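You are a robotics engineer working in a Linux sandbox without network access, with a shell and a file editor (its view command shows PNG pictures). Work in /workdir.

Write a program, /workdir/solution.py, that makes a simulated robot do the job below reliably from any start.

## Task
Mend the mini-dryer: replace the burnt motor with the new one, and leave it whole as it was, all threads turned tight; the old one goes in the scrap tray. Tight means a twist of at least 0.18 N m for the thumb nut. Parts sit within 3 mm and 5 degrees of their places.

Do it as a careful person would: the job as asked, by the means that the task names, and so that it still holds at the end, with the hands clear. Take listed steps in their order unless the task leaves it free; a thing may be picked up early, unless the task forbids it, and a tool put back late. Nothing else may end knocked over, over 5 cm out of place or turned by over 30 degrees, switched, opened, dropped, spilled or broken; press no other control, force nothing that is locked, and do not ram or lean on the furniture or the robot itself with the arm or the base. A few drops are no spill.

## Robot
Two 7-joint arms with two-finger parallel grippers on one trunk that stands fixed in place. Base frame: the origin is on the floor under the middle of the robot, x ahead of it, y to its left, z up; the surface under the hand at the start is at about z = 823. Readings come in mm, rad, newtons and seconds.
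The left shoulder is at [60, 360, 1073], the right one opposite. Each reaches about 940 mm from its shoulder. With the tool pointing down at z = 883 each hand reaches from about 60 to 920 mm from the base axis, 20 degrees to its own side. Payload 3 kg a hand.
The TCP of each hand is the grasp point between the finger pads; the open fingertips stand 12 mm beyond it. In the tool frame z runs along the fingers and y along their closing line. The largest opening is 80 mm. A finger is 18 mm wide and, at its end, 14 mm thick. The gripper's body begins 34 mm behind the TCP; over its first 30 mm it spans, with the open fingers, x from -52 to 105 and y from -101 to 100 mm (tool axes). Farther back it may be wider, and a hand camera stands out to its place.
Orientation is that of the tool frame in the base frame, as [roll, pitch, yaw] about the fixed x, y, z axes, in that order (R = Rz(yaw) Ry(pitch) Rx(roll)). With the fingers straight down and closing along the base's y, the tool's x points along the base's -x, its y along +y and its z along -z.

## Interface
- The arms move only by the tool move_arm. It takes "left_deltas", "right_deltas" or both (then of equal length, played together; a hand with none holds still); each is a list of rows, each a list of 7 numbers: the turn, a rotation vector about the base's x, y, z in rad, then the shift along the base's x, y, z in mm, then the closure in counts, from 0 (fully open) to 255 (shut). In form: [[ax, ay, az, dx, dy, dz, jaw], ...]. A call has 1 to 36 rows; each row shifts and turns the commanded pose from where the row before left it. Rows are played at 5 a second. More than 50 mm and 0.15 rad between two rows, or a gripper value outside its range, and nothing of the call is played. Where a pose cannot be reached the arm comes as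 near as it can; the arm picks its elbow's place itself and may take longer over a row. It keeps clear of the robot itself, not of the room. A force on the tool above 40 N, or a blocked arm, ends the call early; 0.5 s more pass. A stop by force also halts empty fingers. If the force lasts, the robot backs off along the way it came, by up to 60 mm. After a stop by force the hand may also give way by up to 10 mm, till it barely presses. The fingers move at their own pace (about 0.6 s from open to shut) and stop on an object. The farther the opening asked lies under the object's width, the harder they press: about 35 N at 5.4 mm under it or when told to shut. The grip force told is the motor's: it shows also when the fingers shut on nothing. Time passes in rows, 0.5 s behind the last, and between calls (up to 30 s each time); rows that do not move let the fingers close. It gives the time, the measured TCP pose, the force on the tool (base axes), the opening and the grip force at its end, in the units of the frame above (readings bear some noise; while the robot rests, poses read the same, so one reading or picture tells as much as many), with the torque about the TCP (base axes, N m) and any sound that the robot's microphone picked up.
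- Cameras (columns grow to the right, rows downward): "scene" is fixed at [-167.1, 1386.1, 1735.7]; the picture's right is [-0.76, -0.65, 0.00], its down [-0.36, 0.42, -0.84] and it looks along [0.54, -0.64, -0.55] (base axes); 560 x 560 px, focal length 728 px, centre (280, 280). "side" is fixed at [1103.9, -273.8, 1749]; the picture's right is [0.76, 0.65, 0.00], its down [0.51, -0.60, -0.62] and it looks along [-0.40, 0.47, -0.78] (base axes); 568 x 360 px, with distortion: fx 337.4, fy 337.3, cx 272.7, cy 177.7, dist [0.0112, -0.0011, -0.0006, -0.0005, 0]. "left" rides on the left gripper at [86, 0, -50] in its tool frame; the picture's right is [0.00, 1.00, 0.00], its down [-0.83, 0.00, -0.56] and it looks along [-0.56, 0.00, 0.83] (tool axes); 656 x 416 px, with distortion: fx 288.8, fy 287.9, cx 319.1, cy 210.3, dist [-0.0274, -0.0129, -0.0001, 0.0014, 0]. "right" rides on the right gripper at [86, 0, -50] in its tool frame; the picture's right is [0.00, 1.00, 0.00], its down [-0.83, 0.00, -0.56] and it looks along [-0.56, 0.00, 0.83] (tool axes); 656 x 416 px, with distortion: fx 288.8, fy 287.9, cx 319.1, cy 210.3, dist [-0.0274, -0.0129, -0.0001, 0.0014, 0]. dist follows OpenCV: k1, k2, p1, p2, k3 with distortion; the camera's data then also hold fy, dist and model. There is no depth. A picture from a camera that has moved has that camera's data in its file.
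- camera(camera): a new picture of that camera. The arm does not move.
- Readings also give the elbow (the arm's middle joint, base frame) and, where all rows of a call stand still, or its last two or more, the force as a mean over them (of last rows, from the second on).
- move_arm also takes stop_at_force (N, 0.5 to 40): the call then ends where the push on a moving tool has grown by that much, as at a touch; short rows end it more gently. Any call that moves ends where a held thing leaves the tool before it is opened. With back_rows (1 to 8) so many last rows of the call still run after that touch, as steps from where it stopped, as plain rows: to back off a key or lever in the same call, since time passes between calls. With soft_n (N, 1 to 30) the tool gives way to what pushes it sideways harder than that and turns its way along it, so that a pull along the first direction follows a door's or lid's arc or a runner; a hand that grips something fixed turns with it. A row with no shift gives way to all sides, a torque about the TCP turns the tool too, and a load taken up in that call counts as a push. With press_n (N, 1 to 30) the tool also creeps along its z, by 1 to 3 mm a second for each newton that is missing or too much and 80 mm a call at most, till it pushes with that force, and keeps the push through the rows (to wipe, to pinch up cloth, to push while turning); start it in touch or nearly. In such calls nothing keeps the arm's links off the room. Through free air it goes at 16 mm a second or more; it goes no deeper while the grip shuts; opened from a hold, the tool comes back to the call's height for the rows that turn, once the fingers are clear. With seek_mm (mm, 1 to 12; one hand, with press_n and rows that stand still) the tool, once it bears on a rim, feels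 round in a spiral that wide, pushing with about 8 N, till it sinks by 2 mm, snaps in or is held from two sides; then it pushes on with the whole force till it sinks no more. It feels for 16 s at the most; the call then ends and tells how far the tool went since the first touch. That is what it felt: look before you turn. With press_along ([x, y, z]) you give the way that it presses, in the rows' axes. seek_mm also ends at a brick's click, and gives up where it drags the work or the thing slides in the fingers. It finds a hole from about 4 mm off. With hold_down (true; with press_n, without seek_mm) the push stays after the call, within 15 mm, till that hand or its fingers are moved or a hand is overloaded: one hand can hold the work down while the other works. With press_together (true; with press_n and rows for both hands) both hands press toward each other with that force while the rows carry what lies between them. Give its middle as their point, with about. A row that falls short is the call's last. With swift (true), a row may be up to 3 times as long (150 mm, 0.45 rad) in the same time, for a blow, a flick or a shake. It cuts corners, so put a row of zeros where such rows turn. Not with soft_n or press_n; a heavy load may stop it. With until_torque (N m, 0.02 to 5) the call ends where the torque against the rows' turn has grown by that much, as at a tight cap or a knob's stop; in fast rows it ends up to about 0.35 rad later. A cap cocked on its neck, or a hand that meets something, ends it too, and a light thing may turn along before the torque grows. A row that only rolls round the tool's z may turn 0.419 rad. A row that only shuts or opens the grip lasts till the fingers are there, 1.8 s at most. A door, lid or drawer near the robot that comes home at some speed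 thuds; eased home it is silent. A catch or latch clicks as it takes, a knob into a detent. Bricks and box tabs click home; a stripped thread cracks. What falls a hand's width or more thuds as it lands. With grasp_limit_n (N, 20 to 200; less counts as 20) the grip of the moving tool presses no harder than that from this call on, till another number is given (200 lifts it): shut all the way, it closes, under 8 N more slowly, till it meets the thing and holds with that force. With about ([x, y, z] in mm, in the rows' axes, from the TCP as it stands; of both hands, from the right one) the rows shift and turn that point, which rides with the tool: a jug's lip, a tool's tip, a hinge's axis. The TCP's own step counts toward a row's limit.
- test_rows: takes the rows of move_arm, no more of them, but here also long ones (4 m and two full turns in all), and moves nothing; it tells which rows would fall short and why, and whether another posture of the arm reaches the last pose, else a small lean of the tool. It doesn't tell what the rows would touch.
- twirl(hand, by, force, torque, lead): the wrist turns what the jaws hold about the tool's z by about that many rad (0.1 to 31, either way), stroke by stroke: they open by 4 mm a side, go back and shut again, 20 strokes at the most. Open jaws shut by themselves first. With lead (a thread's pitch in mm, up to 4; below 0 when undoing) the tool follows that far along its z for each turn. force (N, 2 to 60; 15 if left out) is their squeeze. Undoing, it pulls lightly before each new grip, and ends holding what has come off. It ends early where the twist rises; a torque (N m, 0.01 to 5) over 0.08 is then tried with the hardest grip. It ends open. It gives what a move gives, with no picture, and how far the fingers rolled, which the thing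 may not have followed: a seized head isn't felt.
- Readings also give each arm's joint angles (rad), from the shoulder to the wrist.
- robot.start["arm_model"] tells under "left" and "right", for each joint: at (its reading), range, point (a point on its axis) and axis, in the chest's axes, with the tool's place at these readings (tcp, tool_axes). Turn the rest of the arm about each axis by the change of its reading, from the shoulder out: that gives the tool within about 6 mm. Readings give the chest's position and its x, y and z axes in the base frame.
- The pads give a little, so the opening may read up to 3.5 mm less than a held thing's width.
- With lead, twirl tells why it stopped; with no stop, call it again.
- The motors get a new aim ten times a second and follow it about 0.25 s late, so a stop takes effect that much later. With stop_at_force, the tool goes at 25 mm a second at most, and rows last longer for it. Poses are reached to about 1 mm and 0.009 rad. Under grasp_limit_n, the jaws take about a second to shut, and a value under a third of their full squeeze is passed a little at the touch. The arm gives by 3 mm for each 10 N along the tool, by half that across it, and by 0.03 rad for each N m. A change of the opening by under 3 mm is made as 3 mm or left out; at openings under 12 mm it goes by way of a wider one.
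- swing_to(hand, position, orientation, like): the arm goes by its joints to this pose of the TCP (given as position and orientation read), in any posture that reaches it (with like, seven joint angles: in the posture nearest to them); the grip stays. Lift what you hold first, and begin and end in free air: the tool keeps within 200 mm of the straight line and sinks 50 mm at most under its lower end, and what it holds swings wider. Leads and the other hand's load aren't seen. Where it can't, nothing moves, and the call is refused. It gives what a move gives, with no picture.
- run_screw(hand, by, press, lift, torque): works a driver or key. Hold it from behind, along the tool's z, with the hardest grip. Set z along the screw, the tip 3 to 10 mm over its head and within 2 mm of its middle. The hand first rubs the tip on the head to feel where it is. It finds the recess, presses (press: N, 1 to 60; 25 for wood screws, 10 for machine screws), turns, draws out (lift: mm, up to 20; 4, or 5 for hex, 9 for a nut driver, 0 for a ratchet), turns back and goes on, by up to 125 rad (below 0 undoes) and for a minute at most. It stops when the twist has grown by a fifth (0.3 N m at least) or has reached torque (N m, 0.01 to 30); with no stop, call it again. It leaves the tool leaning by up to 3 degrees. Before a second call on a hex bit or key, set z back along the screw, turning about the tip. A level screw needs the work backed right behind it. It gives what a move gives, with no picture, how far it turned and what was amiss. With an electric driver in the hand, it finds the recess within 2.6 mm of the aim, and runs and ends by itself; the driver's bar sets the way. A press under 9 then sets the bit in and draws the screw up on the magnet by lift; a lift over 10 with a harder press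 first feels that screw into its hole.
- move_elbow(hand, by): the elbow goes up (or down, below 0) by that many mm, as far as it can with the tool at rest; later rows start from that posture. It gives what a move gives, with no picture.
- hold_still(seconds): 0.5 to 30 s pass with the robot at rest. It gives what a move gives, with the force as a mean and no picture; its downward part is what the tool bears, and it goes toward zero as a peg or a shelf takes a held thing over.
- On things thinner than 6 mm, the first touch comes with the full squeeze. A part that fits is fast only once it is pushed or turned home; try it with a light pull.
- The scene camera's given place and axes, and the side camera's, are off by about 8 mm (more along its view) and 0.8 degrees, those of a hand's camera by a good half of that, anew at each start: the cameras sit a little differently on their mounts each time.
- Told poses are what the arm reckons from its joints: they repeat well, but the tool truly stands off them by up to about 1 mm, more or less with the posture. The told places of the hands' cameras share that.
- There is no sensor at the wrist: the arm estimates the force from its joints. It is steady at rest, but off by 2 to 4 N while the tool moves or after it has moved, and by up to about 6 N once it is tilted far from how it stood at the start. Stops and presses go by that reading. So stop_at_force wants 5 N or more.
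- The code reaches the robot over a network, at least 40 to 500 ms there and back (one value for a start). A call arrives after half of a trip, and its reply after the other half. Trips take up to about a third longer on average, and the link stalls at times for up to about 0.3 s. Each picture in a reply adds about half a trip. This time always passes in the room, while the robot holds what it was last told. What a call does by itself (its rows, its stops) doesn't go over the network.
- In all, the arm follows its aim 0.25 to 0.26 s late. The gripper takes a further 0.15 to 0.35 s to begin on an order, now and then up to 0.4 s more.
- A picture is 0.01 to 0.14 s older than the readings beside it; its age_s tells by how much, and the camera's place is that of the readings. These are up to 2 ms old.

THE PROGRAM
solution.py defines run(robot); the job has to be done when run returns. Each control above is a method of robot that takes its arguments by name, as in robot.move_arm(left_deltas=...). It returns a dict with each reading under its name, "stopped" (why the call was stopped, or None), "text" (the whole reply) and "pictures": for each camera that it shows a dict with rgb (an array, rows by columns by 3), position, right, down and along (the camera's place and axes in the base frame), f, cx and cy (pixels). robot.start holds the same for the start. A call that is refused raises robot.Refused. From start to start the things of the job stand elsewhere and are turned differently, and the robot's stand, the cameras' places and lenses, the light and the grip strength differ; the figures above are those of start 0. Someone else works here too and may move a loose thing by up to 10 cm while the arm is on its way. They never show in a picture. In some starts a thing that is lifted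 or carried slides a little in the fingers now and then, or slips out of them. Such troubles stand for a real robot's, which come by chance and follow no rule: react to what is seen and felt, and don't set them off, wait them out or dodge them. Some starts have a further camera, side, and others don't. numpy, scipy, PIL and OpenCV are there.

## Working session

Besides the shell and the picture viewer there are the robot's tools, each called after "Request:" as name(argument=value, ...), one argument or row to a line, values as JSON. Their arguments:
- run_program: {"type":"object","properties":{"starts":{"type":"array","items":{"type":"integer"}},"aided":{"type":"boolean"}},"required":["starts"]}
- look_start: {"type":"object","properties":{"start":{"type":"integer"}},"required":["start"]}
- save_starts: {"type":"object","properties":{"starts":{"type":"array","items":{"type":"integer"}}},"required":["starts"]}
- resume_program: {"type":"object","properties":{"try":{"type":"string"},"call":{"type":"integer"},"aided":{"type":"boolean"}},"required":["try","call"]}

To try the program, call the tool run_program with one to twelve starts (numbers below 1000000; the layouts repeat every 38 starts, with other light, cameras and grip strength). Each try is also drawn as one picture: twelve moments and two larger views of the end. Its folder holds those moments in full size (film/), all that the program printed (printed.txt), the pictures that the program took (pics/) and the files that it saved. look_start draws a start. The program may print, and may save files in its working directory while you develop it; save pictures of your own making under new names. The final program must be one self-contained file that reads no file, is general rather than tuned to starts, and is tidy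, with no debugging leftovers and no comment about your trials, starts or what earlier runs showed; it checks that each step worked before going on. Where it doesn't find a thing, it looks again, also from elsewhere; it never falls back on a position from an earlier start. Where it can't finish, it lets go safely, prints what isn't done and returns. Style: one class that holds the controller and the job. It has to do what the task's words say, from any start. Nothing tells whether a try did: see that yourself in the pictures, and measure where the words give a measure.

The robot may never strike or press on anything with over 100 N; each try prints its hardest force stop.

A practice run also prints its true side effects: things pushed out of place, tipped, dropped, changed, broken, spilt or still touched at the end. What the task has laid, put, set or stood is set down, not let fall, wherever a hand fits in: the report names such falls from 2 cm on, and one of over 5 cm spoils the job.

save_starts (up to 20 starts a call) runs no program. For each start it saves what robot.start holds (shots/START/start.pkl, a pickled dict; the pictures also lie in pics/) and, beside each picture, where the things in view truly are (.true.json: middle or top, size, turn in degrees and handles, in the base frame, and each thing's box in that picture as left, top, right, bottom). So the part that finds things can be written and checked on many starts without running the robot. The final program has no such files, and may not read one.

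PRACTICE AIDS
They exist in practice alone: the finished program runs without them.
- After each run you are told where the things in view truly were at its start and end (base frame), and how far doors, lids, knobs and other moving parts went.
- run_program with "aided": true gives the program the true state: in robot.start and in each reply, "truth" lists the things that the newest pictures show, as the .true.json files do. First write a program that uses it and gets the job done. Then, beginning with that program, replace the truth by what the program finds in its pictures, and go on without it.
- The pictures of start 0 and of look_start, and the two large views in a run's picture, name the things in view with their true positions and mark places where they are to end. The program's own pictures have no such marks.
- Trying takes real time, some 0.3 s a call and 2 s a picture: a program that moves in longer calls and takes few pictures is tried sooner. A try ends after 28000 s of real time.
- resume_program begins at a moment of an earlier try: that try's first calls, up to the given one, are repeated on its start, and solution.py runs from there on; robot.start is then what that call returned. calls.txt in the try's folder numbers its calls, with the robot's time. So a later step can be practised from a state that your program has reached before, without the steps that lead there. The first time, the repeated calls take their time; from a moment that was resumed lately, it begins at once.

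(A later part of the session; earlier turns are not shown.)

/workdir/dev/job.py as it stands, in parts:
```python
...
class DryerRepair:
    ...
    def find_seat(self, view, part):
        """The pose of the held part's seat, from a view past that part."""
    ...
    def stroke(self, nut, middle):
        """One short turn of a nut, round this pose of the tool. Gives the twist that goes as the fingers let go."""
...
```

Request:
run_program(
  starts=[118,134,135,138,139,140,141,142,143,146,147,148],
)

```text
start 118: the program ran to its end; ended at 1668 s after 556 calls; force stops 0; side effects: none; picture: runs/022_start118/film.png
truly, at the start (base frame, mm): dryer housing middle [792.0, 239.0, 895.0], turned -91.0 degrees; new motor middle [713.0, 462.0, 874.0], turned -103.0 degrees; intake grille middle [793.0, 206.0, 953.0], turned -91.0 degrees; thumb nut middle [794.0, 280.0, 956.0], turned -91.0 degrees; thumb nut middle [793.0, 132.0, 956.0], turned -91.0 degrees; scrap tray top [866.0, -61.0, 834.0], turned -100.0 degrees; spare part board middle [728.0, 485.0, 836.0], turned -92.0 degrees; dog toothbrush middle [756.0, -422.0, 912.0], turned -97.0 degrees
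truly, at the end (base frame, mm): dryer housing middle [789.0, 235.0, 895.0], turned -92.0 degrees; new motor middle [790.0, 203.0, 901.0], turned -75.0 degrees; intake grille middle [791.0, 202.0, 953.0], turned -92.0 degrees; thumb nut middle [793.0, 277.0, 956.0], turned -172.0 degrees; thumb nut middle [787.0, 129.0, 956.0], turned -95.0 degrees; burnt motor middle [860.0, -68.0, 870.0], turned -120.0 degrees; scrap tray top [866.0, -61.0, 834.0], turned -100.0 degrees; dog toothbrush middle [756.0, -422.0, 912.0], turned -97.0 degrees; clear jar middle [766.0, -425.0, 916.0], turned -94.0 degrees; red spatula middle [783.0, -532.0, 883.0], turned -94.0 degrees; pink tub middle [781.0, -532.0, 882.0], turned -94.0 degrees; spare part board middle [728.0, 485.0, 836.0], turned -92.0 degrees; dryer leaflet middle [721.0, 815.0, 962.0], turned -85.0 degrees; magenta tub middle [870.0, -304.0, 907.0], turned -84.0 degrees
truly, parts that move: chip reader button slides from 0 (shut) to 4 (open) mm: -0 at the start, -0 to -0 on the way, -0 at the end; slicker release button slides from 0 (shut) to 4 (open) mm: -0 at the start, -0 to -0 on the way, -0 at the end; nail grinder switch turns from 0 (shut) to 50 (open) degrees: -0 at the start, -0 to -0 on the way, -0 at the end; ribbon drawer slides from 0 (shut) to 328 (open) mm: 0 at the start, 0 to 0 on the way, 0 at the end; comb drawer slides from 0 (shut) to 328 (open) mm: 0 at the start, 0 to 0 on the way, 0 at the end
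The dryer is mended and the burnt motor is in the scrap tray.
calls 556 robot 1668s real 1774s

start 134: the program ran to its end; ended at 1660 s after 471 calls; force stops 0; side effects: none; picture: runs/022_start134/film.png
truly, at the start (base frame, mm): dryer housing middle [732.0, 100.0, 882.0], turned -95.0 degrees; new motor middle [729.0, 442.0, 861.0], turned -37.0 degrees; intake grille middle [731.0, 68.0, 941.0], turned -95.0 degrees; thumb nut middle [737.0, 142.0, 944.0], turned -95.0 degrees; thumb nut middle [724.0, -6.0, 944.0], turned -95.0 degrees; scrap tray top [753.0, -161.0, 821.0], turned -104.0 degrees; spare part board middle [717.0, 464.0, 823.0], turned -114.0 degrees; magenta tub middle [711.0, -377.0, 895.0], turned -94.0 degrees; dog toothbrush middle [579.0, -475.0, 899.0], turned -107.0 degrees; scrap tray middle [753.0, -161.0, 832.0], turned -104.0 degrees; clear jar middle [588.0, -479.0, 903.0], turned -104.0 degrees; bow dish middle [919.0, 192.0, 835.0], turned -94.0 degrees
truly, at the end (base frame, mm): dryer housing middle [729.0, 92.0, 882.0], turned -97.0 degrees; new motor middle [726.0, 59.0, 888.0], turned -42.0 degrees; intake grille middle [728.0, 60.0, 941.0], turned -97.0 degrees; thumb nut middle [736.0, 133.0, 944.0], turned -35.0 degrees; thumb nut middle [718.0, -14.0, 944.0], turned -38.0 degrees; burnt motor middle [748.0, -165.0, 858.0], turned -119.0 degrees; scrap tray top [753.0, -161.0, 821.0], turned -104.0 degrees; dog toothbrush middle [579.0, -475.0, 899.0], turned -107.0 degrees; clear jar middle [588.0, -479.0, 903.0], turned -104.0 degrees; red spatula middle [588.0, -588.0, 871.0], turned -104.0 degrees; magenta tub middle [711.0, -377.0, 895.0], turned -94.0 degrees; pink tub middle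 [585.0, -587.0, 870.0], turned -104.0 degrees; spare part board middle [717.0, 464.0, 823.0], turned -114.0 degrees; dryer leaflet middle [758.0, 771.0, 950.0], turned -97.0 degrees; spare lead plug middle [840.0, -524.0, 830.0], turned -33.0 degrees
truly, parts that move: chip reader button slides from 0 (shut) to 4 (open) mm: -0 at the start, -0 to -0 on the way, -0 at the end; slicker release button slides from 0 (shut) to 4 (open) mm: -0 at the start, -0 to -0 on the way, -0 at the end; ribbon drawer slides from 0 (shut) to 328 (open) mm: 0 at the start, 0 to 0 on the way, 0 at the end; comb drawer slides from 0 (shut) to 328 (open) mm: 0 at the start, 0 to 0 on the way, 0 at the end; nail grinder switch turns from 0 (shut) to 50 (open) degrees: -0 at the start, -0 to -0 on the way, -0 at the end
The dryer is mended and the burnt motor is in the scrap tray.
calls 471 robot 1660s real 1707s

start 135: the program ran to its end; ended at 1738 s after 598 calls; force stops 0; side effects: none; picture: runs/022_start135/film.png
truly, at the start (base frame, mm): dryer housing middle [709.0, 168.0, 894.0], turned -101.0 degrees; new motor middle [729.0, 485.0, 873.0], turned 141.0 degrees; intake grille middle [705.0, 136.0, 952.0], turned -101.0 degrees; thumb nut middle [719.0, 208.0, 955.0], turned -101.0 degrees; thumb nut middle [692.0, 63.0, 955.0], turned -101.0 degrees; scrap tray top [764.0, -99.0, 833.0], turned -79.0 degrees; magenta tub middle [741.0, -322.0, 906.0], turned -88.0 degrees; dog toothbrush middle [618.0, -432.0, 911.0], turned -102.0 degrees; scrap tray middle [764.0, -99.0, 844.0], turned -79.0 degrees; spare part board middle [713.0, 478.0, 835.0], turned -65.0 degrees; clear jar middle [628.0, -436.0, 915.0], turned -98.0 degrees
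truly, at the end (base frame, mm): dryer housing middle [709.0, 166.0, 894.0], turned -101.0 degrees; new motor middle [705.0, 135.0, 900.0], turned 159.0 degrees; intake grille middle [705.0, 134.0, 952.0], turned -101.0 degrees; thumb nut middle [719.0, 207.0, 955.0], turned -132.0 degrees; thumb nut middle [690.0, 61.0, 955.0], turned -41.0 degrees; burnt motor middle [756.0, -91.0, 869.0], turned -113.0 degrees; scrap tray top [764.0, -99.0, 833.0], turned -79.0 degrees; dog toothbrush middle [618.0, -432.0, 911.0], turned -102.0 degrees; clear jar middle [628.0, -436.0, 915.0], turned -98.0 degrees; red spatula middle [637.0, -544.0, 882.0], turned -98.0 degrees; pink tub middle [635.0, -543.0, 881.0], turned -98.0 degrees; magenta tub middle [741.0, -322.0, 906.0], turned -88.0 degrees; spare part board middle [713.0, 478.0, 835.0], turned -65.0 degrees; dryer leaflet middle [686.0, 837.0, 961.0], turned -83.0 degrees; slicker release button middle [900.0, 449.0, 861.0], slid to -0.0 (shut 0.0, open 4.0); spare lead plug middle [883.0, -456.0, 841.0], turned -28.0 degrees
truly, parts that move: chip reader button slides from 0 (shut) to 4 (open) mm: -0 at the start, -0 to -0 on the way, -0 at the end; slicker release button slides from 0 (shut) to 4 (open) mm: -0 at the start, -0 to -0 on the way, -0 at the end; nail grinder switch turns from 0 (shut) to 50 (open) degrees: -0 at the start, -0 to -0 on the way, -0 at the end; ribbon drawer slides from 0 (shut) to 328 (open) mm: 0 at the start, 0 to 0 on the way, 0 at the end; comb drawer slides from 0 (shut) to 328 (open) mm: 0 at the start, 0 to 0 on the way, 0 at the end
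The dryer is mended and the burnt motor is in the scrap tray.
calls 598 robot 1738s real 1909s

start 138: the program ran to its end; ended at 1566 s after 479 calls; force stops 0; side effects: none; picture: runs/022_start138/film.png
truly, at the start (base frame, mm): dryer housing middle [760.0, 64.0, 880.0], turned -113.0 degrees; new motor middle [719.0, 408.0, 859.0], turned 94.0 degrees; intake grille middle [749.0, 33.0, 939.0], turned -113.0 degrees; thumb nut middle [778.0, 101.0, 942.0], turned -113.0 degrees; thumb nut middle [720.0, -35.0, 942.0], turned -113.0 degrees; scrap tray top [746.0, -224.0, 819.0], turned -73.0 degrees; spare part board middle [719.0, 431.0, 821.0], turned -80.0 degrees; scrap tray middle [746.0, -224.0, 830.0], turned -73.0 degrees; dog toothbrush middle [670.0, -519.0, 897.0], turned -102.0 degrees; slicker release button middle [959.0, 360.0, 848.0], slid to -0.0 (shut 0.0, open 4.0); bow dish middle [952.0, 175.0, 833.0], turned -89.0 degrees
truly, at the end (base frame, mm): dryer housing middle [759.0, 63.0, 880.0], turned -113.0 degrees; new motor middle [748.0, 32.0, 886.0], turned 26.0 degrees; intake grille middle [748.0, 32.0, 939.0], turned -113.0 degrees; thumb nut middle [777.0, 100.0, 942.0], turned -53.0 degrees; thumb nut middle [718.0, -36.0, 942.0], turned -148.0 degrees; burnt motor middle [741.0, -220.0, 855.0], turned -135.0 degrees; scrap tray top [746.0, -224.0, 819.0], turned -73.0 degrees; dog toothbrush middle [670.0, -519.0, 897.0], turned -102.0 degrees; clear jar middle [680.0, -523.0, 901.0], turned -99.0 degrees; red spatula middle [688.0, -631.0, 869.0], turned -99.0 degrees; magenta tub middle [794.0, -410.0, 893.0], turned -89.0 degrees; pink tub middle [686.0, -630.0, 867.0], turned -99.0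 degrees; dryer leaflet middle [750.0, 732.0, 948.0], turned -89.0 degrees; spare part board middle [719.0, 431.0, 821.0], turned -80.0 degrees
truly, parts that move: slicker release button slides from 0 (shut) to 4 (open) mm: -0 at the start, -0 to -0 on the way, -0 at the end; chip reader button slides from 0 (shut) to 4 (open) mm: -0 at the start, -0 to -0 on the way, -0 at the end; nail grinder switch turns from 0 (shut) to 50 (open) degrees: -0 at the start, -0 to -0 on the way, -0 at the end; ribbon drawer slides from 0 (shut) to 328 (open) mm: 0 at the start, 0 to 0 on the way, 0 at the end; comb drawer slides from 0 (shut) to 328 (open) mm: 0 at the start, 0 to 0 on the way, 0 at the end
The dryer is mended and the burnt motor is in the scrap tray.
calls 479 robot 1566s real 1649s

start 139: the program ran to its end; ended at 1808 s after 501 calls; force stops 0; side effects: none; picture: runs/022_start139/film.png
truly, at the start (base frame, mm): dryer housing middle [671.0, 158.0, 882.0], turned -91.0 degrees; new motor middle [628.0, 460.0, 861.0], turned -107.0 degrees; intake grille middle [673.0, 125.0, 941.0], turned -91.0 degrees; thumb nut middle [674.0, 199.0, 944.0], turned -91.0 degrees; thumb nut middle [671.0, 51.0, 944.0], turned -91.0 degrees; scrap tray top [690.0, -123.0, 821.0], turned -73.0 degrees; spare part board middle [628.0, 460.0, 823.0], turned -107.0 degrees; magenta tub middle [743.0, -347.0, 895.0], turned -85.0 degrees; scrap tray middle [690.0, -123.0, 832.0], turned -73.0 degrees; dog toothbrush middle [626.0, -463.0, 899.0], turned -98.0 degrees; slicker release button middle [859.0, 432.0, 850.0], slid to -0.0 (shut 0.0, open 4.0); clear jar middle [636.0, -466.0, 903.0], turned -95.0 degrees; slicker brush middle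 [854.0, 492.0, 833.0], turned -85.0 degrees
truly, at the end (base frame, mm): dryer housing middle [670.0, 157.0, 882.0], turned -92.0 degrees; new motor middle [671.0, 124.0, 888.0], turned -78.0 degrees; intake grille middle [671.0, 125.0, 941.0], turned -92.0 degrees; thumb nut middle [673.0, 199.0, 944.0], turned -109.0 degrees; thumb nut middle [669.0, 51.0, 944.0], turned -112.0 degrees; burnt motor middle [685.0, -116.0, 857.0], turned -105.0 degrees; scrap tray top [690.0, -123.0, 821.0], turned -73.0 degrees; dog toothbrush middle [626.0, -463.0, 899.0], turned -98.0 degrees; clear jar middle [636.0, -466.0, 903.0], turned -95.0 degrees; red spatula middle [652.0, -574.0, 871.0], turned -95.0 degrees; pink tub middle [649.0, -573.0, 869.0], turned -95.0 degrees; magenta tub middle [743.0, -347.0, 895.0], turned -85.0 degrees; spare part board middle [628.0, 460.0, 823.0], turned -107.0 degrees; slicker release button middle [859.0, 432.0, 850.0], slid to -0.0 (shut 0.0, open 4.0); slicker brush middle [854.0, 492.0, 833.0], turned -85.0 degrees; dryer leaflet middle [635.0, 839.0, 950.0], turned -84.0 degrees
truly, parts that move: slicker release button slides from 0 (shut) to 4 (open) mm: -0 at the start, -0 to -0 on the way, -0 at the end; chip reader button slides from 0 (shut) to 4 (open) mm: -0 at the start, -0 to -0 on the way, -0 at the end; nail grinder switch turns from 0 (shut) to 50 (open) degrees: -0 at the start, -0 to -0 on the way, -0 at the end; ribbon drawer slides from 0 (shut) to 328 (open) mm: 0 at the start, 0 to 0 on the way, 0 at the end; comb drawer slides from 0 (shut) to 328 (open) mm: 0 at the start, 0 to 0 on the way, 0 at the end
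Setback: the place for the intake grille is not free.
Setback: the place for the intake grille is not free.
The dryer is mended and the burnt motor is in the scrap tray.
calls 501 robot 1808s real 1784s

start 140: the program ran to its end; ended at 1696 s after 475 calls; force stops 0; side effects: none; picture: runs/022_start140/film.png
truly, at the start (base frame, mm): dryer housing middle [717.0, 86.0, 892.0], turned -110.0 degrees; new motor middle [681.0, 447.0, 871.0], turned -80.0 degrees; intake grille middle [707.0, 55.0, 950.0], turned -110.0 degrees; thumb nut middle [733.0, 124.0, 953.0], turned -110.0 degrees; thumb nut middle [682.0, -15.0, 953.0], turned -110.0 degrees; scrap tray top [750.0, -189.0, 831.0], turned -73.0 degrees; magenta tub middle [739.0, -387.0, 905.0], turned -90.0 degrees; dog toothbrush middle [614.0, -494.0, 909.0], turned -103.0 degrees; scrap tray middle [750.0, -189.0, 842.0], turned -73.0 degrees; clear jar middle [624.0, -498.0, 913.0], turned -100.0 degrees; spare part board middle [681.0, 447.0, 833.0], turned -80.0 degrees
truly, at the end (base frame, mm): dryer housing middle [719.0, 92.0, 892.0], turned -116.0 degrees; new motor middle [707.0, 63.0, 898.0], turned -75.0 degrees; intake grille middle [708.0, 63.0, 950.0], turned -116.0 degrees; thumb nut middle [740.0, 129.0, 953.0], turned -146.0 degrees; thumb nut middle [674.0, -4.0, 953.0], turned -136.0 degrees; burnt motor middle [748.0, -179.0, 867.0], turned -135.0 degrees; scrap tray top [750.0, -188.0, 831.0], turned -73.0 degrees; dog toothbrush middle [614.0, -494.0, 909.0], turned -103.0 degrees; clear jar middle [624.0, -498.0, 913.0], turned -100.0 degrees; red spatula middle [631.0, -606.0, 881.0], turned -99.0 degrees; magenta tub middle [739.0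, -387.0, 905.0], turned -90.0 degrees; pink tub middle [628.0, -606.0, 879.0], turned -100.0 degrees; spare part board middle [681.0, 447.0, 833.0], turned -80.0 degrees; dryer leaflet middle [700.0, 797.0, 960.0], turned -92.0 degrees; spare lead plug middle [878.0, -524.0, 839.0], turned -29.0 degrees
truly, parts that move: chip reader button slides from 0 (shut) to 4 (open) mm: -0 at the start, -0 to -0 on the way, -0 at the end; slicker release button slides from 0 (shut) to 4 (open) mm: -0 at the start, -0 to -0 on the way, -0 at the end; ribbon drawer slides from 0 (shut) to 328 (open) mm: 0 at the start, 0 to 0 on the way, 0 at the end; comb drawer slides from 0 (shut) to 328 (open) mm: 0 at the start, 0 to 0 on the way, 0 at the end; nail grinder switch turns from 0 (shut) to 50 (open) degrees: -0 at the start, -0 to -0 on the way, -0 at the end
Setback: the air filter slipped out of the fingers.
The dryer is mended and the burnt motor is in the scrap tray.
calls 475 robot 1696s real 1776s

start 141: the program ran to its end; ended at 1983 s after 653 calls; force stops 0; side effects: none; picture: runs/022_start141/film.png
truly, at the start (base frame, mm): dryer housing middle [710.0, 36.0, 889.0], turned -108.0 degrees; new motor middle [719.0, 438.0, 868.0], turned -124.0 degrees; intake grille middle [702.0, 5.0, 948.0], turned -108.0 degrees; thumb nut middle [725.0, 75.0, 951.0], turned -108.0 degrees; thumb nut middle [679.0, -66.0, 951.0], turned -108.0 degrees; scrap tray top [764.0, -195.0, 828.0], turned -89.0 degrees; dog toothbrush middle [593.0, -492.0, 906.0], turned -106.0 degrees; magenta tub middle [725.0, -393.0, 902.0], turned -93.0 degrees; clear jar middle [602.0, -497.0, 910.0], turned -103.0 degrees; scrap tray middle [764.0,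 -195.0, 839.0], turned -89.0 degrees; spare part board middle [719.0, 438.0, 830.0], turned -124.0 degrees
truly, at the end (base frame, mm): dryer housing middle [711.0, 35.0, 889.0], turned -109.0 degrees; new motor middle [704.0, 4.0, 895.0], turned 156.0 degrees; intake grille middle [702.0, 3.0, 948.0], turned -109.0 degrees; thumb nut middle [727.0, 74.0, 951.0], turned -25.0 degrees; thumb nut middle [679.0, -66.0, 951.0], turned -31.0 degrees; burnt motor middle [765.0, -187.0, 865.0], turned -120.0 degrees; scrap tray top [764.0, -195.0, 828.0], turned -89.0 degrees; dog toothbrush middle [593.0, -492.0, 906.0], turned -106.0 degrees; clear jar middle [602.0, -497.0, 910.0], turned -103.0 degrees; magenta tub middle [725.0, -393.0, 902.0], turned -93.0 degrees; red spatula middle [603.0, -605.0, 878.0], turned -103.0 degrees; pink tub middle [600.0, -605.0, 877.0], turned -103.0 degrees; spare part board middle [719.0, 438.0, 830.0], turned -124.0 degrees; dryer leaflet middle [756.0, 757.0, 957.0], turned -93.0 degrees; spare lead plug middle [855.0, -539.0, 837.0], turned -33.0 degrees
truly, parts that move: chip reader button slides from 0 (shut) to 4 (open) mm: -0 at the start, -0 to -0 on the way, -0 at the end; ribbon drawer slides from 0 (shut) to 328 (open) mm: 0 at the start, 0 to 0 on the way, 0 at the end; slicker release button slides from 0 (shut) to 4 (open) mm: -0 at the start, -0 to -0 on the way, -0 at the end; nail grinder switch turns from 0 (shut) to 50 (open) degrees: -0 at the start, -0 to -0 on the way, -0 at the end; comb drawer slides from 0 (shut) to 328 (open) mm: 0 at the start, 0 to 0 on the way, 0 at the end
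Setback: the fingers missed the first thumb nut.
Setback: the first thumb nut did not go into its seat.
The dryer is mended and the burnt motor is in the scrap tray.
calls 653 robot 1983s real 2080s

start 142: the program ran to its end; ended at 1575 s after 482 calls; force stops 0; side effects: none; picture: runs/022_start142/film.png
truly, at the start (base frame, mm): dryer housing middle [676.0, 268.0, 881.0], turned -126.0 degrees; new motor middle [672.0, 518.0, 860.0], turned -63.0 degrees; intake grille middle [658.0, 240.0, 939.0], turned -126.0 degrees; thumb nut middle [702.0, 300.0, 942.0], turned -126.0 degrees; thumb nut middle [614.0, 181.0, 942.0], turned -126.0 degrees; scrap tray top [655.0, -159.0, 820.0], turned -64.0 degrees; spare part board middle [657.0, 491.0, 822.0], turned -74.0 degrees; scrap tray middle [655.0, -159.0, 831.0], turned -64.0 degrees; slicker release button middle [878.0, 410.0, 848.0], slid to -0.0 (shut 0.0, open 4.0); slicker brush middle [877.0, 470.0, 832.0], turned -90.0 degrees
truly, at the end (base frame, mm): dryer housing middle [674.0, 268.0, 881.0], turned -128.0 degrees; new motor middle [656.0, 241.0, 887.0], turned -131.0 degrees; intake grille middle [655.0, 242.0, 939.0], turned -128.0 degrees; thumb nut middle [701.0, 300.0, 942.0], turned -144.0 degrees; thumb nut middle [609.0, 183.0, 942.0], turned 151.0 degrees; burnt motor middle [652.0, -157.0, 856.0], turned -150.0 degrees; scrap tray top [655.0, -159.0, 820.0], turned -64.0 degrees; dog toothbrush middle [577.0, -465.0, 898.0], turned -103.0 degrees; clear jar middle [587.0, -469.0, 902.0], turned -100.0 degrees; red spatula middle [594.0, -577.0, 869.0], turned -99.0 degrees; pink tub middle [592.0, -577.0, 868.0], turned -100.0 degrees; magenta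 tub middle [702.0, -358.0, 893.0], turned -90.0 degrees; spare part board middle [657.0, 491.0, 822.0], turned -74.0 degrees; spare lead plug middle [841.0, -495.0, 828.0], turned -29.0 degrees; slicker release button middle [878.0, 410.0, 848.0], slid to -0.0 (shut 0.0, open 4.0); dryer leaflet middle [676.0, 839.0, 948.0], turned -87.0 degrees
truly, parts that move: slicker release button slides from 0 (shut) to 4 (open) mm: -0 at the start, -0 to -0 on the way, -0 at the end; chip reader button slides from 0 (shut) to 4 (open) mm: -0 at the start, -0 to -0 on the way, -0 at the end; nail grinder switch turns from 0 (shut) to 50 (open) degrees: -0 at the start, -0 to -0 on the way, -0 at the end; comb drawer slides from 0 (shut) to 328 (open) mm: 0 at the start, 0 to 0 on the way, 0 at the end; ribbon drawer slides from 0 (shut) to 328 (open) mm: 0 at the start, 0 to 0 on the way, 0 at the end
The dryer is mended and the burnt motor is in the scrap tray.
calls 482 robot 1575s real 1666s

start 143: the program ran to its end; ended at 1552 s after 439 calls; force stops 0; side effects: none; picture: runs/022_start143/film.png
truly, at the start (base frame, mm): dryer housing middle [690.0, 127.0, 877.0], turned -118.0 degrees; new motor middle [645.0, 422.0, 856.0], turned -29.0 degrees; intake grille middle [676.0, 97.0, 936.0], turned -118.0 degrees; thumb nut middle [711.0, 162.0, 939.0], turned -118.0 degrees; thumb nut middle [641.0, 32.0, 939.0], turned -118.0 degrees; scrap tray top [654.0, -118.0, 816.0], turned -79.0 degrees; spare part board middle [651.0, 435.0, 818.0], turned -56.0 degrees; scrap tray middle [654.0, -118.0, 827.0], turned -79.0 degrees; magenta tub middle [711.0, -363.0, 890.0], turned -89.0 degrees; dog toothbrush middle [587.0, -472.0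, 894.0], turned -102.0 degrees; bow dish middle [871.0, 221.0, 830.0], turned -89.0 degrees
truly, at the end (base frame, mm): dryer housing middle [689.0, 125.0, 877.0], turned -120.0 degrees; new motor middle [675.0, 96.0, 883.0], turned -19.0 degrees; intake grille middle [674.0, 96.0, 936.0], turned -120.0 degrees; thumb nut middle [712.0, 160.0, 939.0], turned -115.0 degrees; thumb nut middle [637.0, 32.0, 939.0], turned -57.0 degrees; burnt motor middle [668.0, -123.0, 852.0], turned -135.0 degrees; scrap tray top [654.0, -118.0, 816.0], turned -79.0 degrees; dog toothbrush middle [587.0, -472.0, 894.0], turned -102.0 degrees; clear jar middle [597.0, -476.0, 898.0], turned -99.0 degrees; red spatula middle [606.0, -584.0, 866.0], turned -99.0 degrees; pink tub middle [603.0, -583.0, 864.0], turned -99.0 degrees; magenta tub middle [711.0, -363.0, 890.0], turned -89.0 degrees; spare part board middle [651.0, 435.0, 818.0], turned -56.0 degrees; dryer leaflet middle [653.0, 824.0, 945.0], turned -90.0 degrees; spare lead plug middle [852.0, -499.0, 825.0], turned -28.0 degrees; slicker release button middle [878.0, 407.0, 845.0], slid to -0.0 (shut 0.0, open 4.0)
truly, parts that move: chip reader button slides from 0 (shut) to 4 (open) mm: -0 at the start, -0 to -0 on the way, -0 at the end; slicker release button slides from 0 (shut) to 4 (open) mm: -0 at the start, -0 to -0 on the way, -0 at the end; nail grinder switch turns from 0 (shut) to 50 (open) degrees: -0 at the start, -0 to -0 on the way, -0 at the end; ribbon drawer slides from 0 (shut) to 328 (open) mm: 0 at the start, 0 to 0 on the way, 0 at the end; comb drawer slides from 0 (shut) to 328 (open) mm: 0 at the start, 0 to 0 on the way, 0 at the end
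The dryer is mended and the burnt motor is in the scrap tray.
calls 439 robot 1552s real 1562s

start 146: the program ran to its end; ended at 1576 s after 462 calls; force stops 0; side effects: none; picture: runs/022_start146/film.png
truly, at the start (base frame, mm): dryer housing middle [701.0, 177.0, 875.0], turned -96.0 degrees; new motor middle [689.0, 455.0, 854.0], turned 76.0 degrees; intake grille middle [699.0, 144.0, 934.0], turned -96.0 degrees; thumb nut middle [707.0, 218.0, 937.0], turned -96.0 degrees; thumb nut middle [691.0, 71.0, 937.0], turned -96.0 degrees; scrap tray top [712.0, -114.0, 814.0], turned -67.0 degrees; scrap tray middle [712.0, -114.0, 825.0], turned -67.0 degrees; spare part board middle [698.0, 426.0, 816.0], turned -121.0 degrees; magenta tub middle [773.0, -364.0, 888.0], turned -87.0 degrees
truly, at the end (base frame, mm): dryer housing middle [701.0, 177.0, 875.0], turned -98.0 degrees; new motor middle [698.0, 144.0, 881.0], turned 39.0 degrees; intake grille middle [698.0, 144.0, 934.0], turned -98.0 degrees; thumb nut middle [708.0, 217.0, 937.0], turned 58.0 degrees; thumb nut middle [688.0, 71.0, 937.0], turned -37.0 degrees; burnt motor middle [700.0, -108.0, 850.0], turned -120.0 degrees; scrap tray top [709.0, -120.0, 814.0], turned -66.0 degrees; dog toothbrush middle [653.0, -478.0, 892.0], turned -100.0 degrees; clear jar middle [663.0, -481.0, 896.0], turned -97.0 degrees; red spatula middle [675.0, -589.0, 864.0], turned -97.0 degrees; pink tub middle [673.0, -588.0, 862.0], turned -97.0 degrees; magenta tub middle [773.0, -364.0, 888.0], turned -87.0 degrees; dryer leaflet middle [711.0, 757.0, 943.0], turned -87.0 degrees; spare part board middle [698.0, 426.0, 816.0], turned -121.0 degrees
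truly, parts that move: chip reader button slides from 0 (shut) to 4 (open) mm: -0 at the start, -0 to -0 on the way, -0 at the end; slicker release button slides from 0 (shut) to 4 (open) mm: -0 at the start, -0 to -0 on the way, -0 at the end; nail grinder switch turns from 0 (shut) to 50 (open) degrees: -0 at the start, -0 to -0 on the way, -0 at the end; comb drawer slides from 0 (shut) to 328 (open) mm: 0 at the start, 0 to 0 on the way, 0 at the end; ribbon drawer slides from 0 (shut) to 328 (open) mm: 0 at the start, 0 to 0 on the way, 0 at the end
The dryer is mended and the burnt motor is in the scrap tray.
calls 462 robot 1576s real 1630s

start 147: the program ran to its end; ended at 1701 s after 491 calls; force stops 0; side effects: none; picture: runs/022_start147/film.png
truly, at the start (base frame, mm): dryer housing middle [714.0, 193.0, 876.0], turned -60.0 degrees; new motor middle [645.0, 496.0, 855.0], turned -112.0 degrees; intake grille middle [732.0, 166.0, 935.0], turned -60.0 degrees; thumb nut middle [695.0, 230.0, 938.0], turned -60.0 degrees; thumb nut middle [768.0, 102.0, 938.0], turned -60.0 degrees; scrap tray top [679.0, -63.0, 815.0], turned -95.0 degrees; scrap tray middle [679.0, -63.0, 826.0], turned -95.0 degrees; spare part board middle [645.0, 496.0, 817.0], turned -112.0 degrees; magenta tub middle [750.0, -336.0, 889.0], turned -87.0 degrees; dog toothbrush middle [629.0, -448.0, 893.0], turned -100.0 degrees
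truly, at the end (base frame, mm): dryer housing middle [714.0, 192.0, 876.0], turned -61.0 degrees; new motor middle [731.0, 164.0, 882.0], turned -173.0 degrees; intake grille middle [731.0, 165.0, 935.0], turned -61.0 degrees; thumb nut middle [695.0, 229.0, 938.0], turned -6.0 degrees; thumb nut middle [767.0, 100.0, 938.0], turned -24.0 degrees; burnt motor middle [677.0, -51.0, 851.0], turned -75.0 degrees; scrap tray top [679.0, -63.0, 815.0], turned -95.0 degrees; dog toothbrush middle [629.0, -448.0, 893.0], turned -100.0 degrees; clear jar middle [639.0, -452.0, 897.0], turned -97.0 degrees; red spatula middle [651.0, -559.0, 865.0], turned -97.0 degrees; pink tub middle [648.0, -559.0, 863.0], turned -97.0 degrees; magenta tub middle [750.0, -336.0, 889.0], turned -87.0 degrees; spare part board middle [645.0, 496.0, 817.0], turned -112.0 degrees; dryer leaflet middle [673.0, 831.0, 944.0], turned -90.0 degrees; slicker release button middle [892.0, 439.0, 844.0], slid to -0.0 (shut 0.0, open 4.0); slicker brush middle [889.0, 499.0, 827.0], turned -87.0 degrees
truly, parts that move: chip reader button slides from 0 (shut) to 4 (open) mm: -0 at the start, -0 to -0 on the way, -0 at the end; slicker release button slides from 0 (shut) to 4 (open) mm: -0 at the start, -0 to -0 on the way, -0 at the end; nail grinder switch turns from 0 (shut) to 50 (open) degrees: -0 at the start, -0 to -0 on the way, -0 at the end; ribbon drawer slides from 0 (shut) to 328 (open) mm: 0 at the start, 0 to 0 on the way, 0 at the end; comb drawer slides from 0 (shut) to 328 (open) mm: 0 at the start, 0 to 0 on the way, 0 at the end
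Setback: the new motor slipped out of the fingers.
Setback: the air filter slipped out of the fingers.
The dryer is mended and the burnt motor is in the scrap tray.
calls 491 robot 1701s real 1702s

start 148: the program ran to its end; ended at 1529 s after 466 calls; force stops 0; side effects: none; picture: runs/022_start148/film.png
truly, at the start (base frame, mm): dryer housing middle [784.0, 284.0, 885.0], turned -110.0 degrees; new motor middle [741.0, 535.0, 864.0], turned 167.0 degrees; intake grille middle [775.0, 252.0, 944.0], turned -110.0 degrees; thumb nut middle [800.0, 322.0, 947.0], turned -110.0 degrees; thumb nut middle [750.0, 183.0, 947.0], turned -110.0 degrees; scrap tray top [774.0, -98.0, 824.0], turned -94.0 degrees; scrap tray middle [774.0, -98.0, 835.0], turned -94.0 degrees; magenta tub middle [800.0, -282.0, 898.0], turned -89.0 degrees; dog toothbrush middle [676.0, -391.0, 902.0], turned -102.0 degrees; clear jar middle [686.0, -394.0, 906.0], turned -99.0 degrees; chip reader middle [964.0, 43.0, 833.0], turned -89.0 degrees
truly, at the end (base frame, mm): dryer housing middle [783.0, 284.0, 885.0], turned -111.0 degrees; new motor middle [774.0, 253.0, 891.0], turned 86.0 degrees; intake grille middle [773.0, 254.0, 944.0], turned -111.0 degrees; thumb nut middle [800.0, 322.0, 947.0], turned 167.0 degrees; thumb nut middle [746.0, 184.0, 947.0], turned -48.0 degrees; burnt motor middle [772.0, -93.0, 860.0], turned -150.0 degrees; scrap tray top [774.0, -98.0, 824.0], turned -94.0 degrees; dog toothbrush middle [676.0, -391.0, 902.0], turned -102.0 degrees; red spatula middle [694.0, -502.0, 874.0], turned -99.0 degrees; clear jar middle [686.0, -394.0, 906.0], turned -99.0 degrees; pink tub middle [692.0, -502.0, 872.0],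 turned -99.0 degrees; spare part board middle [729.0, 532.0, 826.0], turned -90.0 degrees; magenta tub middle [800.0, -282.0, 898.0], turned -89.0 degrees; dryer leaflet middle [753.0, 823.0, 953.0], turned -91.0 degrees
truly, parts that move: chip reader button slides from 0 (shut) to 4 (open) mm: -0 at the start, -0 to -0 on the way, -0 at the end; slicker release button slides from 0 (shut) to 4 (open) mm: -0 at the start, -0 to -0 on the way, -0 at the end; comb drawer slides from 0 (shut) to 328 (open) mm: 0 at the start, 0 to 0 on the way, 0 at the end; ribbon drawer slides from 0 (shut) to 328 (open) mm: 0 at the start, 0 to 0 on the way, 0 at the end; nail grinder switch turns from 0 (shut) to 50 (open) degrees: -0 at the start, -0 to -0 on the way, -0 at the end
The dryer is mended and the burnt motor is in the scrap tray.
calls 466 robot 1529s real 1619s
```

```bash
cd /workdir; python3 - <<'E'
import re,glob
for d in sorted(glob.glob('runs/022*')):
    out=[];n=0
    for l in open(d+'/log.txt'):
        if '== tighten' in l: out.append('|')
        if ' stroke(' in l: out.append(l.split('->')[1].strip())
        if '== put_on' in l: 
            if n: out.append(f'[{n}]')
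            n=0
        if 'find_seat(' in l: n+=1
    print(d[-3:],' '.join(out),f'[{n}]')
E
grep -B14 -A3 '!!' runs/022_start139/log.txt | grep -v held_pose | cut -c1-230
```

```text
118 [1] [1] [1] [5] | -0.20 0.08 0.47 0.47 0.49 | 0.05 -0.08 0.35 0.30 0.44 [5]
134 [1] [1] [1] [1] | 0.02 -0.11 0.40 0.25 0.46 | 0.02 0.02 -0.01 0.41 0.24 0.22 [1]
135 [1] [1] [1] [5] | -0.03 0.13 0.34 0.37 0.25 | -0.01 -0.02 0.41 0.52 0.32 [10]
138 [1] [1] [1] [1] | 0.03 0.10 0.39 0.38 0.30 | 0.01 0.00 0.17 0.18 0.24 0.18 0.28 0.18 [1]
139 [1] [1] [1] [1] | -0.03 0.08 0.05 0.32 0.39 0.36 | 0.03 0.14 0.34 0.25 0.43 [1]
140 [1] [1] [1] [1] | -0.05 -0.02 0.40 0.34 0.18 0.16 0.30 | -0.02 0.17 0.05 0.22 0.52 0.47 [1]
141 [1] [1] [1] [14] [1] | -0.09 -0.03 0.33 0.05 0.21 0.35 | -0.02 0.26 0.12 0.12 0.14 0.24 0.11 0.23 [1]
142 [1] [1] [1] [1] | -0.04 0.02 0.03 0.08 0.41 0.44 0.66 | -0.05 -0.05 0.33 0.53 0.37 [1]
143 [1] [1] [1] [1] | -0.02 0.16 0.42 0.28 0.04 0.19 | -0.04 0.10 0.41 0.51 0.39 [1]
146 [1] [1] [1] [1] | 0.05 0.07 0.02 0.53 0.36 0.60 | 0.00 0.09 0.45 0.44 0.25 [1]
147 [1] [1] [1] [1] | 0.02 0.06 0.25 0.20 0.34 | 0.00 0.32 0.29 0.24 [1]
148 [1] [1] [1] [2] | -0.03 0.08 0.54 0.37 0.46 | -0.06 0.06 0.37 0.39 0.59 [1]
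167 691s find_grille(<673.7 124.7 922.9 y88.6 t0.0>,7) -> <673.3 124.5 922.9 y89.1 t0.0>
167 691s note(intake grille,<673.3 124.5 922.9 y89.1 t0.0>) -> None
167 691s find(left,intake grille,(0.00)) -> (<673.3 124.5 922.9 y89.1 t0.0>,Grip(26,left,179,0))
168 696s   . move_arm l p[673.2, 124.3, 951.2] F[0.7, -1.0, 1.6] M[0.07, -0.04, 0.1] gap 50.4 0.0 q[0.3, 0.5, 0.1, 1.8, -0.1, 0.9, -2.8] 
170 700s   . move_arm l p[673.2, 124.3, 951.3] F[0.8, -1.0, 1.8] M[0.1, 0.01, 0.11] gap 30.0 32.1 q[0.3, 0.5, 0.1, 1.8, -0.1, 0.9, -2.8] 
171 702s   . move_arm l p[673.6, 124.6, 980.9] F[-0.1, -1.5, -0.2] M[0.14, -0.06, -0.11] gap 30.0 32.2 q[0.3, 0.4, 0.1, 1.7, -0.1, 1.0, -2.8] 
171 702s setting_grip(left,<740.0 324.0 817.9 y90.0 t0.0>) -> Grip(26,left,179,0)
171 702s setting_grip(left,<740.0 324.0 817.9 y90.0 t0.0>) -> Grip(26,left,179,0)
172 715s   . move_arm l p[739.4, 324.6, 860.8] F[-1.6, -2.6, 0.8] M[0.13, -0.26, 0.0] gap 30.0 31.7 q[0.0, 0.7, 0.0, 1.7, -0.0, 0.8, -3.1] 
173 717s   . move_arm l p[740.6, 323.7, 857.7] F[-0.2, -1.0, 1.5] M[-0.05, -0.08, -0.08] gap 30.0 32.1 q[0.0, 0.7, 0.0, 1.7, -0.0, 0.8, -3.1] stopped in row 2 (left hand): F
175 718s find_grille(<740.7 323.7 829.2 y90.0 t0.1>,9,(0.88,0.92,0.96,1.00)) -> <740.5 323.3 829.4 y90.0 t0.1>
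175 718s set_down(left,<740.0 324.0 817.9 y90.0 t0.0>) -> False
175 718s !! take_off: the place for the intake grille is not free
175 718s setting_grip(left,<740.0 244.0 817.9 y135.0 t0.0>) -> Grip(15,left,224,0)
176 728s   . move_arm l p[739.9, 244.8, 990.0] F[-0.4, -0.7, 0.2] M[0.0, -0.12, 0.01] gap 30.0 32.1 q[0.2, 0.5, -0.1, 1.6, 0.0, 1.1, -2.2] 
177 735s   . move_arm l p[740.1, 244.4, 864.2] F[-0.2, -1.5, 1.3] M[0.23, -0.15, 0.01] gap 30.0 32.0 q[0.2, 0.7, -0.1, 1.6, 0.0, 0.8, -2.2] stopped in row 5 (left hand): F
```

```bash
cd /workdir && awk '$1>=177 && $1<=186' runs/022_start139/log.txt | grep -v held_pose | cut -c1-200 | sed 's/ q\[[^]]*\]//'; echo; awk '/== put_on\(first/{c++} c==1' runs/022_start141/log.txt | head -5 | cut -c1-200;  awk '/== put_on\(first/{c++} c>=1' runs/022_start141/log.txt | grep -v 'setting_grip\|find_round(stud' | sed 's/ q\[[^]]*, / q7 /; s/ M\[[^]]*\]//' | head -75 | cut -c1-190
```

```text
177 735s   . move_arm l p[740.1, 244.4, 864.2] F[-0.2, -1.5, 1.3] M[0.23, -0.15, 0.01] gap 30.0 32.0 stopped in row 5 (left hand): F
179 736s find_grille(<740.1 244.1 835.9 y135.0 t0.4>,9,(0.88,0.92,0.96,1.00)) -> <739.8 244.3 836.1 y135.0 t0.4>
179 736s set_down(left,<740.0 244.0 817.9 y135.0 t0.0>) -> False
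179 736s setting_grip(left,<804.0 140.0 817.9 y105.0 t0.0>) -> Grip(9,left,194,0)
180 749s   . move_arm l p[803.7, 139.7, 972.2] F[0.0, 0.0, -1.3] M[-0.13, -0.03, -0.09] gap 30.0 31.9 
181 754s   . move_arm l p[803.6, 140.3, 855.0] F[-0.2, -2.1, -0.5] M[0.18, -0.1, -0.06] gap 30.0 31.8 
182 757s   . move_arm l p[803.8, 140.1, 846.2] F[-0.6, -0.3, 2.8] M[-0.15, -0.21, 0.05] gap 30.0 32.3 stopped in row 6 (left hand): F
182 757s note(intake grille,<803.8 140.1 817.9 y105.3 t0.0>) -> None
183 758s   . move_arm l p[803.8, 140.1, 846.2] F[-0.5, -0.2, 2.7] M[-0.13, -0.18, 0.04] gap 50.1 0.0 
184 760s set_down(left,<804.0 140.0 817.9 y105.0 t0.0>) -> True
186 767s == take_off(intake grille) real 731
186 767s == take_off(air filter) real 731

283 995s == put_on(first thumb nut) real 945
288 1001s find_grille(<700.8 9.2 930.2 y70.8 t0.0>,7) -> <701.2 9.2 930.2 y70.5 t0.0>
288 1001s note(intake grille,<701.2 9.2 930.2 y70.5 t0.0>) -> None
288 1001s find(left,intake grille,..,..) -> (<701.2 9.2 930.2 y70.5 t0.0>,Grip(26,left,150,0))
292 1010s   . move_arm l p[652.3, 188.1, 926.0] F[-0.5, -0.9, -0.4] M[0.07, -0.39, 0.09] gap 46.1 0.1 q[0.1, 0.4, 0.2, 1.9, -0.1, 0.8, -3.0] 
283 995s == put_on(first thumb nut) real 945
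288 1001s find_grille(<700.8 9.2 930.2 y70.8 t0.0>,7) -> <701.2 9.2 930.2 y70.5 t0.0>
288 1001s note(intake grille,<701.2 9.2 930.2 y70.5 t0.0>) -> None
288 1001s find(left,intake grille,..,..) -> (<701.2 9.2 930.2 y70.5 t0.0>,Grip(26,left,150,0))
292 1010s   . move_arm l p[652.3, 188.1, 926.0] F[-0.5, -0.9, -0.4] gap 46.1 0.1 q7 -3.0] 
294 1012s find_round(first thumb nut,<652.6 188.0 825.2 y75.0 t0.0>,7,([644.1, 292.36, 825.24])) -> (<653.0 187.5 825.2 y75.0 t0.0>,0.50)
294 1012s note(first thumb nut,<653.0 187.5 825.2 y75.0 t0.0>) -> None
294 1012s find(left,first thumb nut,(0.00)) -> (<653.0 187.5 825.2 y75.0 t0.0>,Grip(26,left,165,0))
295 1016s   . move_arm l p[653.2, 187.0, 840.3] F[-1.7, -2.2, -0.9] gap 46.1 0.1 q7 -3.0] 
297 1020s   . move_arm l p[653.1, 187.1, 840.4] F[-1.7, -2.0, -1.1] gap 0.0 23.3 q7 -3.0] 
298 1021s   . move_arm l p[653.1, 187.0, 840.4] F[-1.6, -2.0, -0.9] gap 46.1 0.0 q7 -3.0] 
298 1021s !! put_on: the fingers missed the first thumb nut
300 1029s == put_on(first thumb nut) real 966
304 1037s find_grille(<701.2 9.2 930.2 y70.5 t0.0>,7) -> <701.5 9.0 930.2 y70.5 t0.0>
304 1037s note(intake grille,<701.5 9.0 930.2 y70.5 t0.0>) -> None
304 1037s find(left,intake grille,..,..) -> (<701.5 9.0 930.2 y70.5 t0.0>,Grip(26,left,150,0))
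304 1037s == search(first thumb nut) real 972
305 1039s   . move_arm l p[701.1, 9.3, 1044.1] F[-0.3, -0.5, -0.2] gap 80.1 0.0 q7 -3.1] 
315 1060s find_round(first thumb nut,<653.0 187.5 942.2 y75.0 t0.0>,130,([644.1, 292.36, 825.24])) -> (None,0.00)
315 1060s find_round(first thumb nut,<653.0 187.5 948.2 y75.0 t0.0>,130,([644.1, 292.36, 825.24])) -> (None,0.00)
315 1060s find_round(first thumb nut,<653.0 187.5 825.2 y75.0 t0.0>,130,([644.1, 292.36, 825.24])) -> (<705.6 226.5 825.2 y75.0 t0.0>,0.52)
315 1060s find_tumbled(first thumb nut,..,([644.1, 292.36, 825.24])) -> (<705.9 226.4 824.7 y-0.0 t1.3>,0.52)
315 1060s note(first thumb nut,<705.6 226.5 825.2 y75.0 t0.0>) -> None
318 1075s   . move_arm l p[705.6, 226.0, 925.1] F[0.0, -3.1, 0.9] gap 46.1 0.1 q7 -3.1] 
320 1076s find_round(first thumb nut,<705.6 226.5 825.2 y75.0 t0.0>,7,([644.1, 292.36, 825.24])) -> (<705.6 226.3 825.2 y75.0 t0.0>,0.50)
320 1076s note(first thumb nut,<705.6 226.3 825.2 y75.0 t0.0>) -> None
320 1076s find(left,first thumb nut,(0.00)) -> (<705.6 226.3 825.2 y75.0 t0.0>,Grip(26,left,165,0))
321 1081s   . move_arm l p[705.8, 226.3, 840.0] F[0.7, -1.0, 0.2] gap 46.1 0.0 q7 -3.1] 
323 1084s   . move_arm l p[705.7, 226.3, 840.0] F[0.6, -1.0, 0.2] gap 26.4 29.9 q7 -3.1] 
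324 1085s   . move_arm l p[705.9, 226.4, 854.1] F[0.0, -0.5, -0.8] gap 26.4 29.7 q7 -3.1] 
325 1095s   . move_arm l p[696.0, 97.1, 987.8] F[0.0, -0.2, 0.4] gap 26.4 29.9 q7 -3.2] 
326 1096s   . move_arm l p[695.7, 96.3, 987.9] F[-0.2, -0.9, -0.6] gap 26.4 29.7 q7 -3.2] 
328 1098s find_held(first thumb nut,<695.7 96.3 987.9 y149.8 t0.1>,<-0.2 0.0 14.8 y-0.0 t0.0>) -> (<-0.2 0.0 14.3 y0.0 t0.0>,0.47)
328 1098s find_seat(v,first thumb nut) -> <727.6 77.2 942.2 y70.5 t0.0>
329 1101s   . move_arm l p[727.5, 76.5, 972.2] F[-0.7, -2.2, 0.3] gap 26.4 29.8 q7 -3.2] 
335 1109s   . move_arm l p[728.2, 77.5, 969.9] F[-0.7, -1.5, 1.3] gap 26.4 30.3 q7 -3.2] stopped in row 6 (left hand): F
335 1109s held_pose(left) -> <728.1 77.6 955.6 y149.8 t0.1>
336 1112s   . move_arm l p[695.8, 96.0, 987.5] F[0.8, -1.6, 0.0] gap 26.4 30.2 q7 -3.2] 
337 1113s   . move_arm l p[695.6, 95.5, 987.2] F[0.1, -1.9, 0.6] gap 26.4 29.6 q7 -3.2] 
339 1115s find_held(first thumb nut,<695.6 95.5 987.3 y150.3 t0.1>,<-0.2 0.0 14.3 y0.0 t0.0>) -> (<-0.2 0.0 14.3 y-0.0 t0.1>,0.50)
339 1115s find_seat(v,first thumb nut) -> <727.7 77.6 942.2 y70.5 t0.0>
340 1118s   . move_arm l p[728.6, 78.2, 972.2] F[-2.1, -1.1, 0.3] gap 26.4 30.0 q7 -3.2] 
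344 1124s   . move_arm l p[727.9, 77.1, 969.9] F[-1.3, -1.2, 0.3] gap 26.4 29.4 q7 -3.2] stopped in row 6 (left hand): F
344 1124s held_pose(left) -> <727.8 77.2 955.6 y149.9 t0.2>
345 1127s   . move_arm l p[695.9, 97.2, 987.5] F[-0.2, -0.6, -0.5] gap 26.4 30.7 q7 -3.2] 
346 1128s   . move_arm l p[695.5, 95.7, 987.0] F[-1.0, -1.3, -0.8] gap 26.4 30.0 q7 -3.2] 
348 1130s find_held(first thumb nut,<695.5 95.7 987.0 y150.2 t0.1>,<-0.2 0.0 14.3 y-0.0 t0.1>) -> (<-0.2 0.0 14.5 y-0.0 t0.1>,0.49)
348 1130s find_seat(v,first thumb nut) -> <728.1 77.3 942.2 y70.5 t0.0>
349 1133s   . move_arm l p[729.2, 77.2, 972.7] F[-0.3, -0.6, -1.0] gap 26.4 29.9 q7 -3.2] 
351 1136s   . move_arm l p[729.2, 77.2, 969.8] F[0.8, -1.2, -0.2] gap 26.4 30.3 q7 -3.2] stopped in row 7 (left hand): F
351 1136s held_pose(left) -> <729.1 77.3 955.3 y149.7 t0.1>
352 1140s   . move_arm l p[696.1, 96.6, 987.8] F[0.3, 0.2, -0.8] gap 26.4 30.2 q7 -3.2] 
353 1141s   . move_arm l p[695.8, 96.1, 987.6] F[0.2, -0.8, 0.4] gap 26.4 30.0 q7 -3.2] 
355 1142s find_held(first thumb nut,<695.8 96.2 987.6 y149.9 t0.4>,<-0.2 0.0 14.5 y-0.0 t0.1>) -> (<-0.1 0.0 14.4 y-0.0 t0.3>,0.47)
355 1142s find_seat(v,first thumb nut) -> <727.7 77.4 942.2 y70.5 t0.0>
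356 1146s   . move_arm l p[728.5, 77.7, 971.8] F[-1.7, -2.2, 0.4] gap 26.2 30.3 q7 -3.2] 
366 1158s   . move_arm l p[728.7, 78.7, 970.7] F[0.3, -0.1, 0.1] gap 26.2 30.7 q7 -3.2] stopped in row 5 (left hand): F
366 1158s held_pose(left) -> <728.5 78.8 956.3 y150.2 t0.1>
367 1161s   . move_arm l p[695.9, 96.0, 987.6] F[0.5, -0.7, 0.3] gap 26.2 29.9 q7 -3.2] 
368 1162s   . move_arm l p[695.8, 96.0, 987.4] F[-0.4, -0.7, 0.5] gap 26.2 30.1 q7 -3.2] 
370 1164s find_held(first thumb nut,<695.8 96.0 987.4 y149.7 t0.3>,<-0.1 0.0 14.4 y-0.0 t0.3>) -> (<-0.1 0.0 15.4 y-0.0 t0.3>,0.49)
370 1164s find_seat(v,first thumb nut) -> <727.7 77.3 942.2 y70.5 t0.0>
371 1168s   . move_arm l p[727.2, 78.4, 973.4] F[-2.3, -0.5, 0.9] gap 26.2 30.1 q7 -3.2] 
375 1173s   . move_arm l p[726.9, 77.9, 969.8] F[-1.3, -0.9, 0.6] gap 26.2 30.1 q7 -3.2] stopped in row 7 (left hand): F
375 1173s held_pose(left) -> <726.7 78.0 954.4 y150.2 t0.1>
376 1176s   . move_arm l p[696.0, 95.9, 988.2] F[-0.4, -0.4, -1.5] gap 26.2 30.1 q7 -3.2] 
377 1177s   . move_arm l p[695.7, 95.9, 988.4] F[-0.4, -0.5, -1.6] gap 26.2 29.3 q7 -3.2] 
379 1179s find_held(first thumb nut,<696.0 96.0 989.1 y149.7 t0.2>,<-0.1 0.0 15.4 y-0.0 t0.3>) -> (<-0.1 0.0 15.3 y-0.0 t0.3>,0.51)
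379 1179s find_seat(v,first thumb nut) -> <728.2 77.5 942.2 y70.5 t0.0>
380 1182s   . move_arm l p[728.1, 77.4, 973.0] F[0.0, -2.1, 0.6] gap 26.2 30.2 q7 -3.2] 
384 1188s   . move_arm l p[727.9, 76.2, 970.8] F[-0.1, -2.1, 0.4] gap 26.2 30.3 q7 -3.2] stopped in row 6 (left hand): F
384 1188s held_pose(left) -> <727.7 76.3 955.5 y149.9 t0.2>
385 1191s   . move_arm l p[695.5, 97.6, 988.1] F[-1.1, 0.4, 0.8] gap 26.2 30.3 q7 -3.2] 
386 1192s   . move_arm l p[696.1, 95.9, 988.6] F[-0.7, -0.3, -1.1] gap 26.2 30.0 q7 -3.2] 
388 1194s find_held(first thumb nut,<696.2 95.8 988.6 y149.9 t0.1>,<-0.1 0.0 15.3 y-0.0 t0.3>) -> (<-0.1 0.0 15.1 y-0.0 t0.3>,0.50)
```

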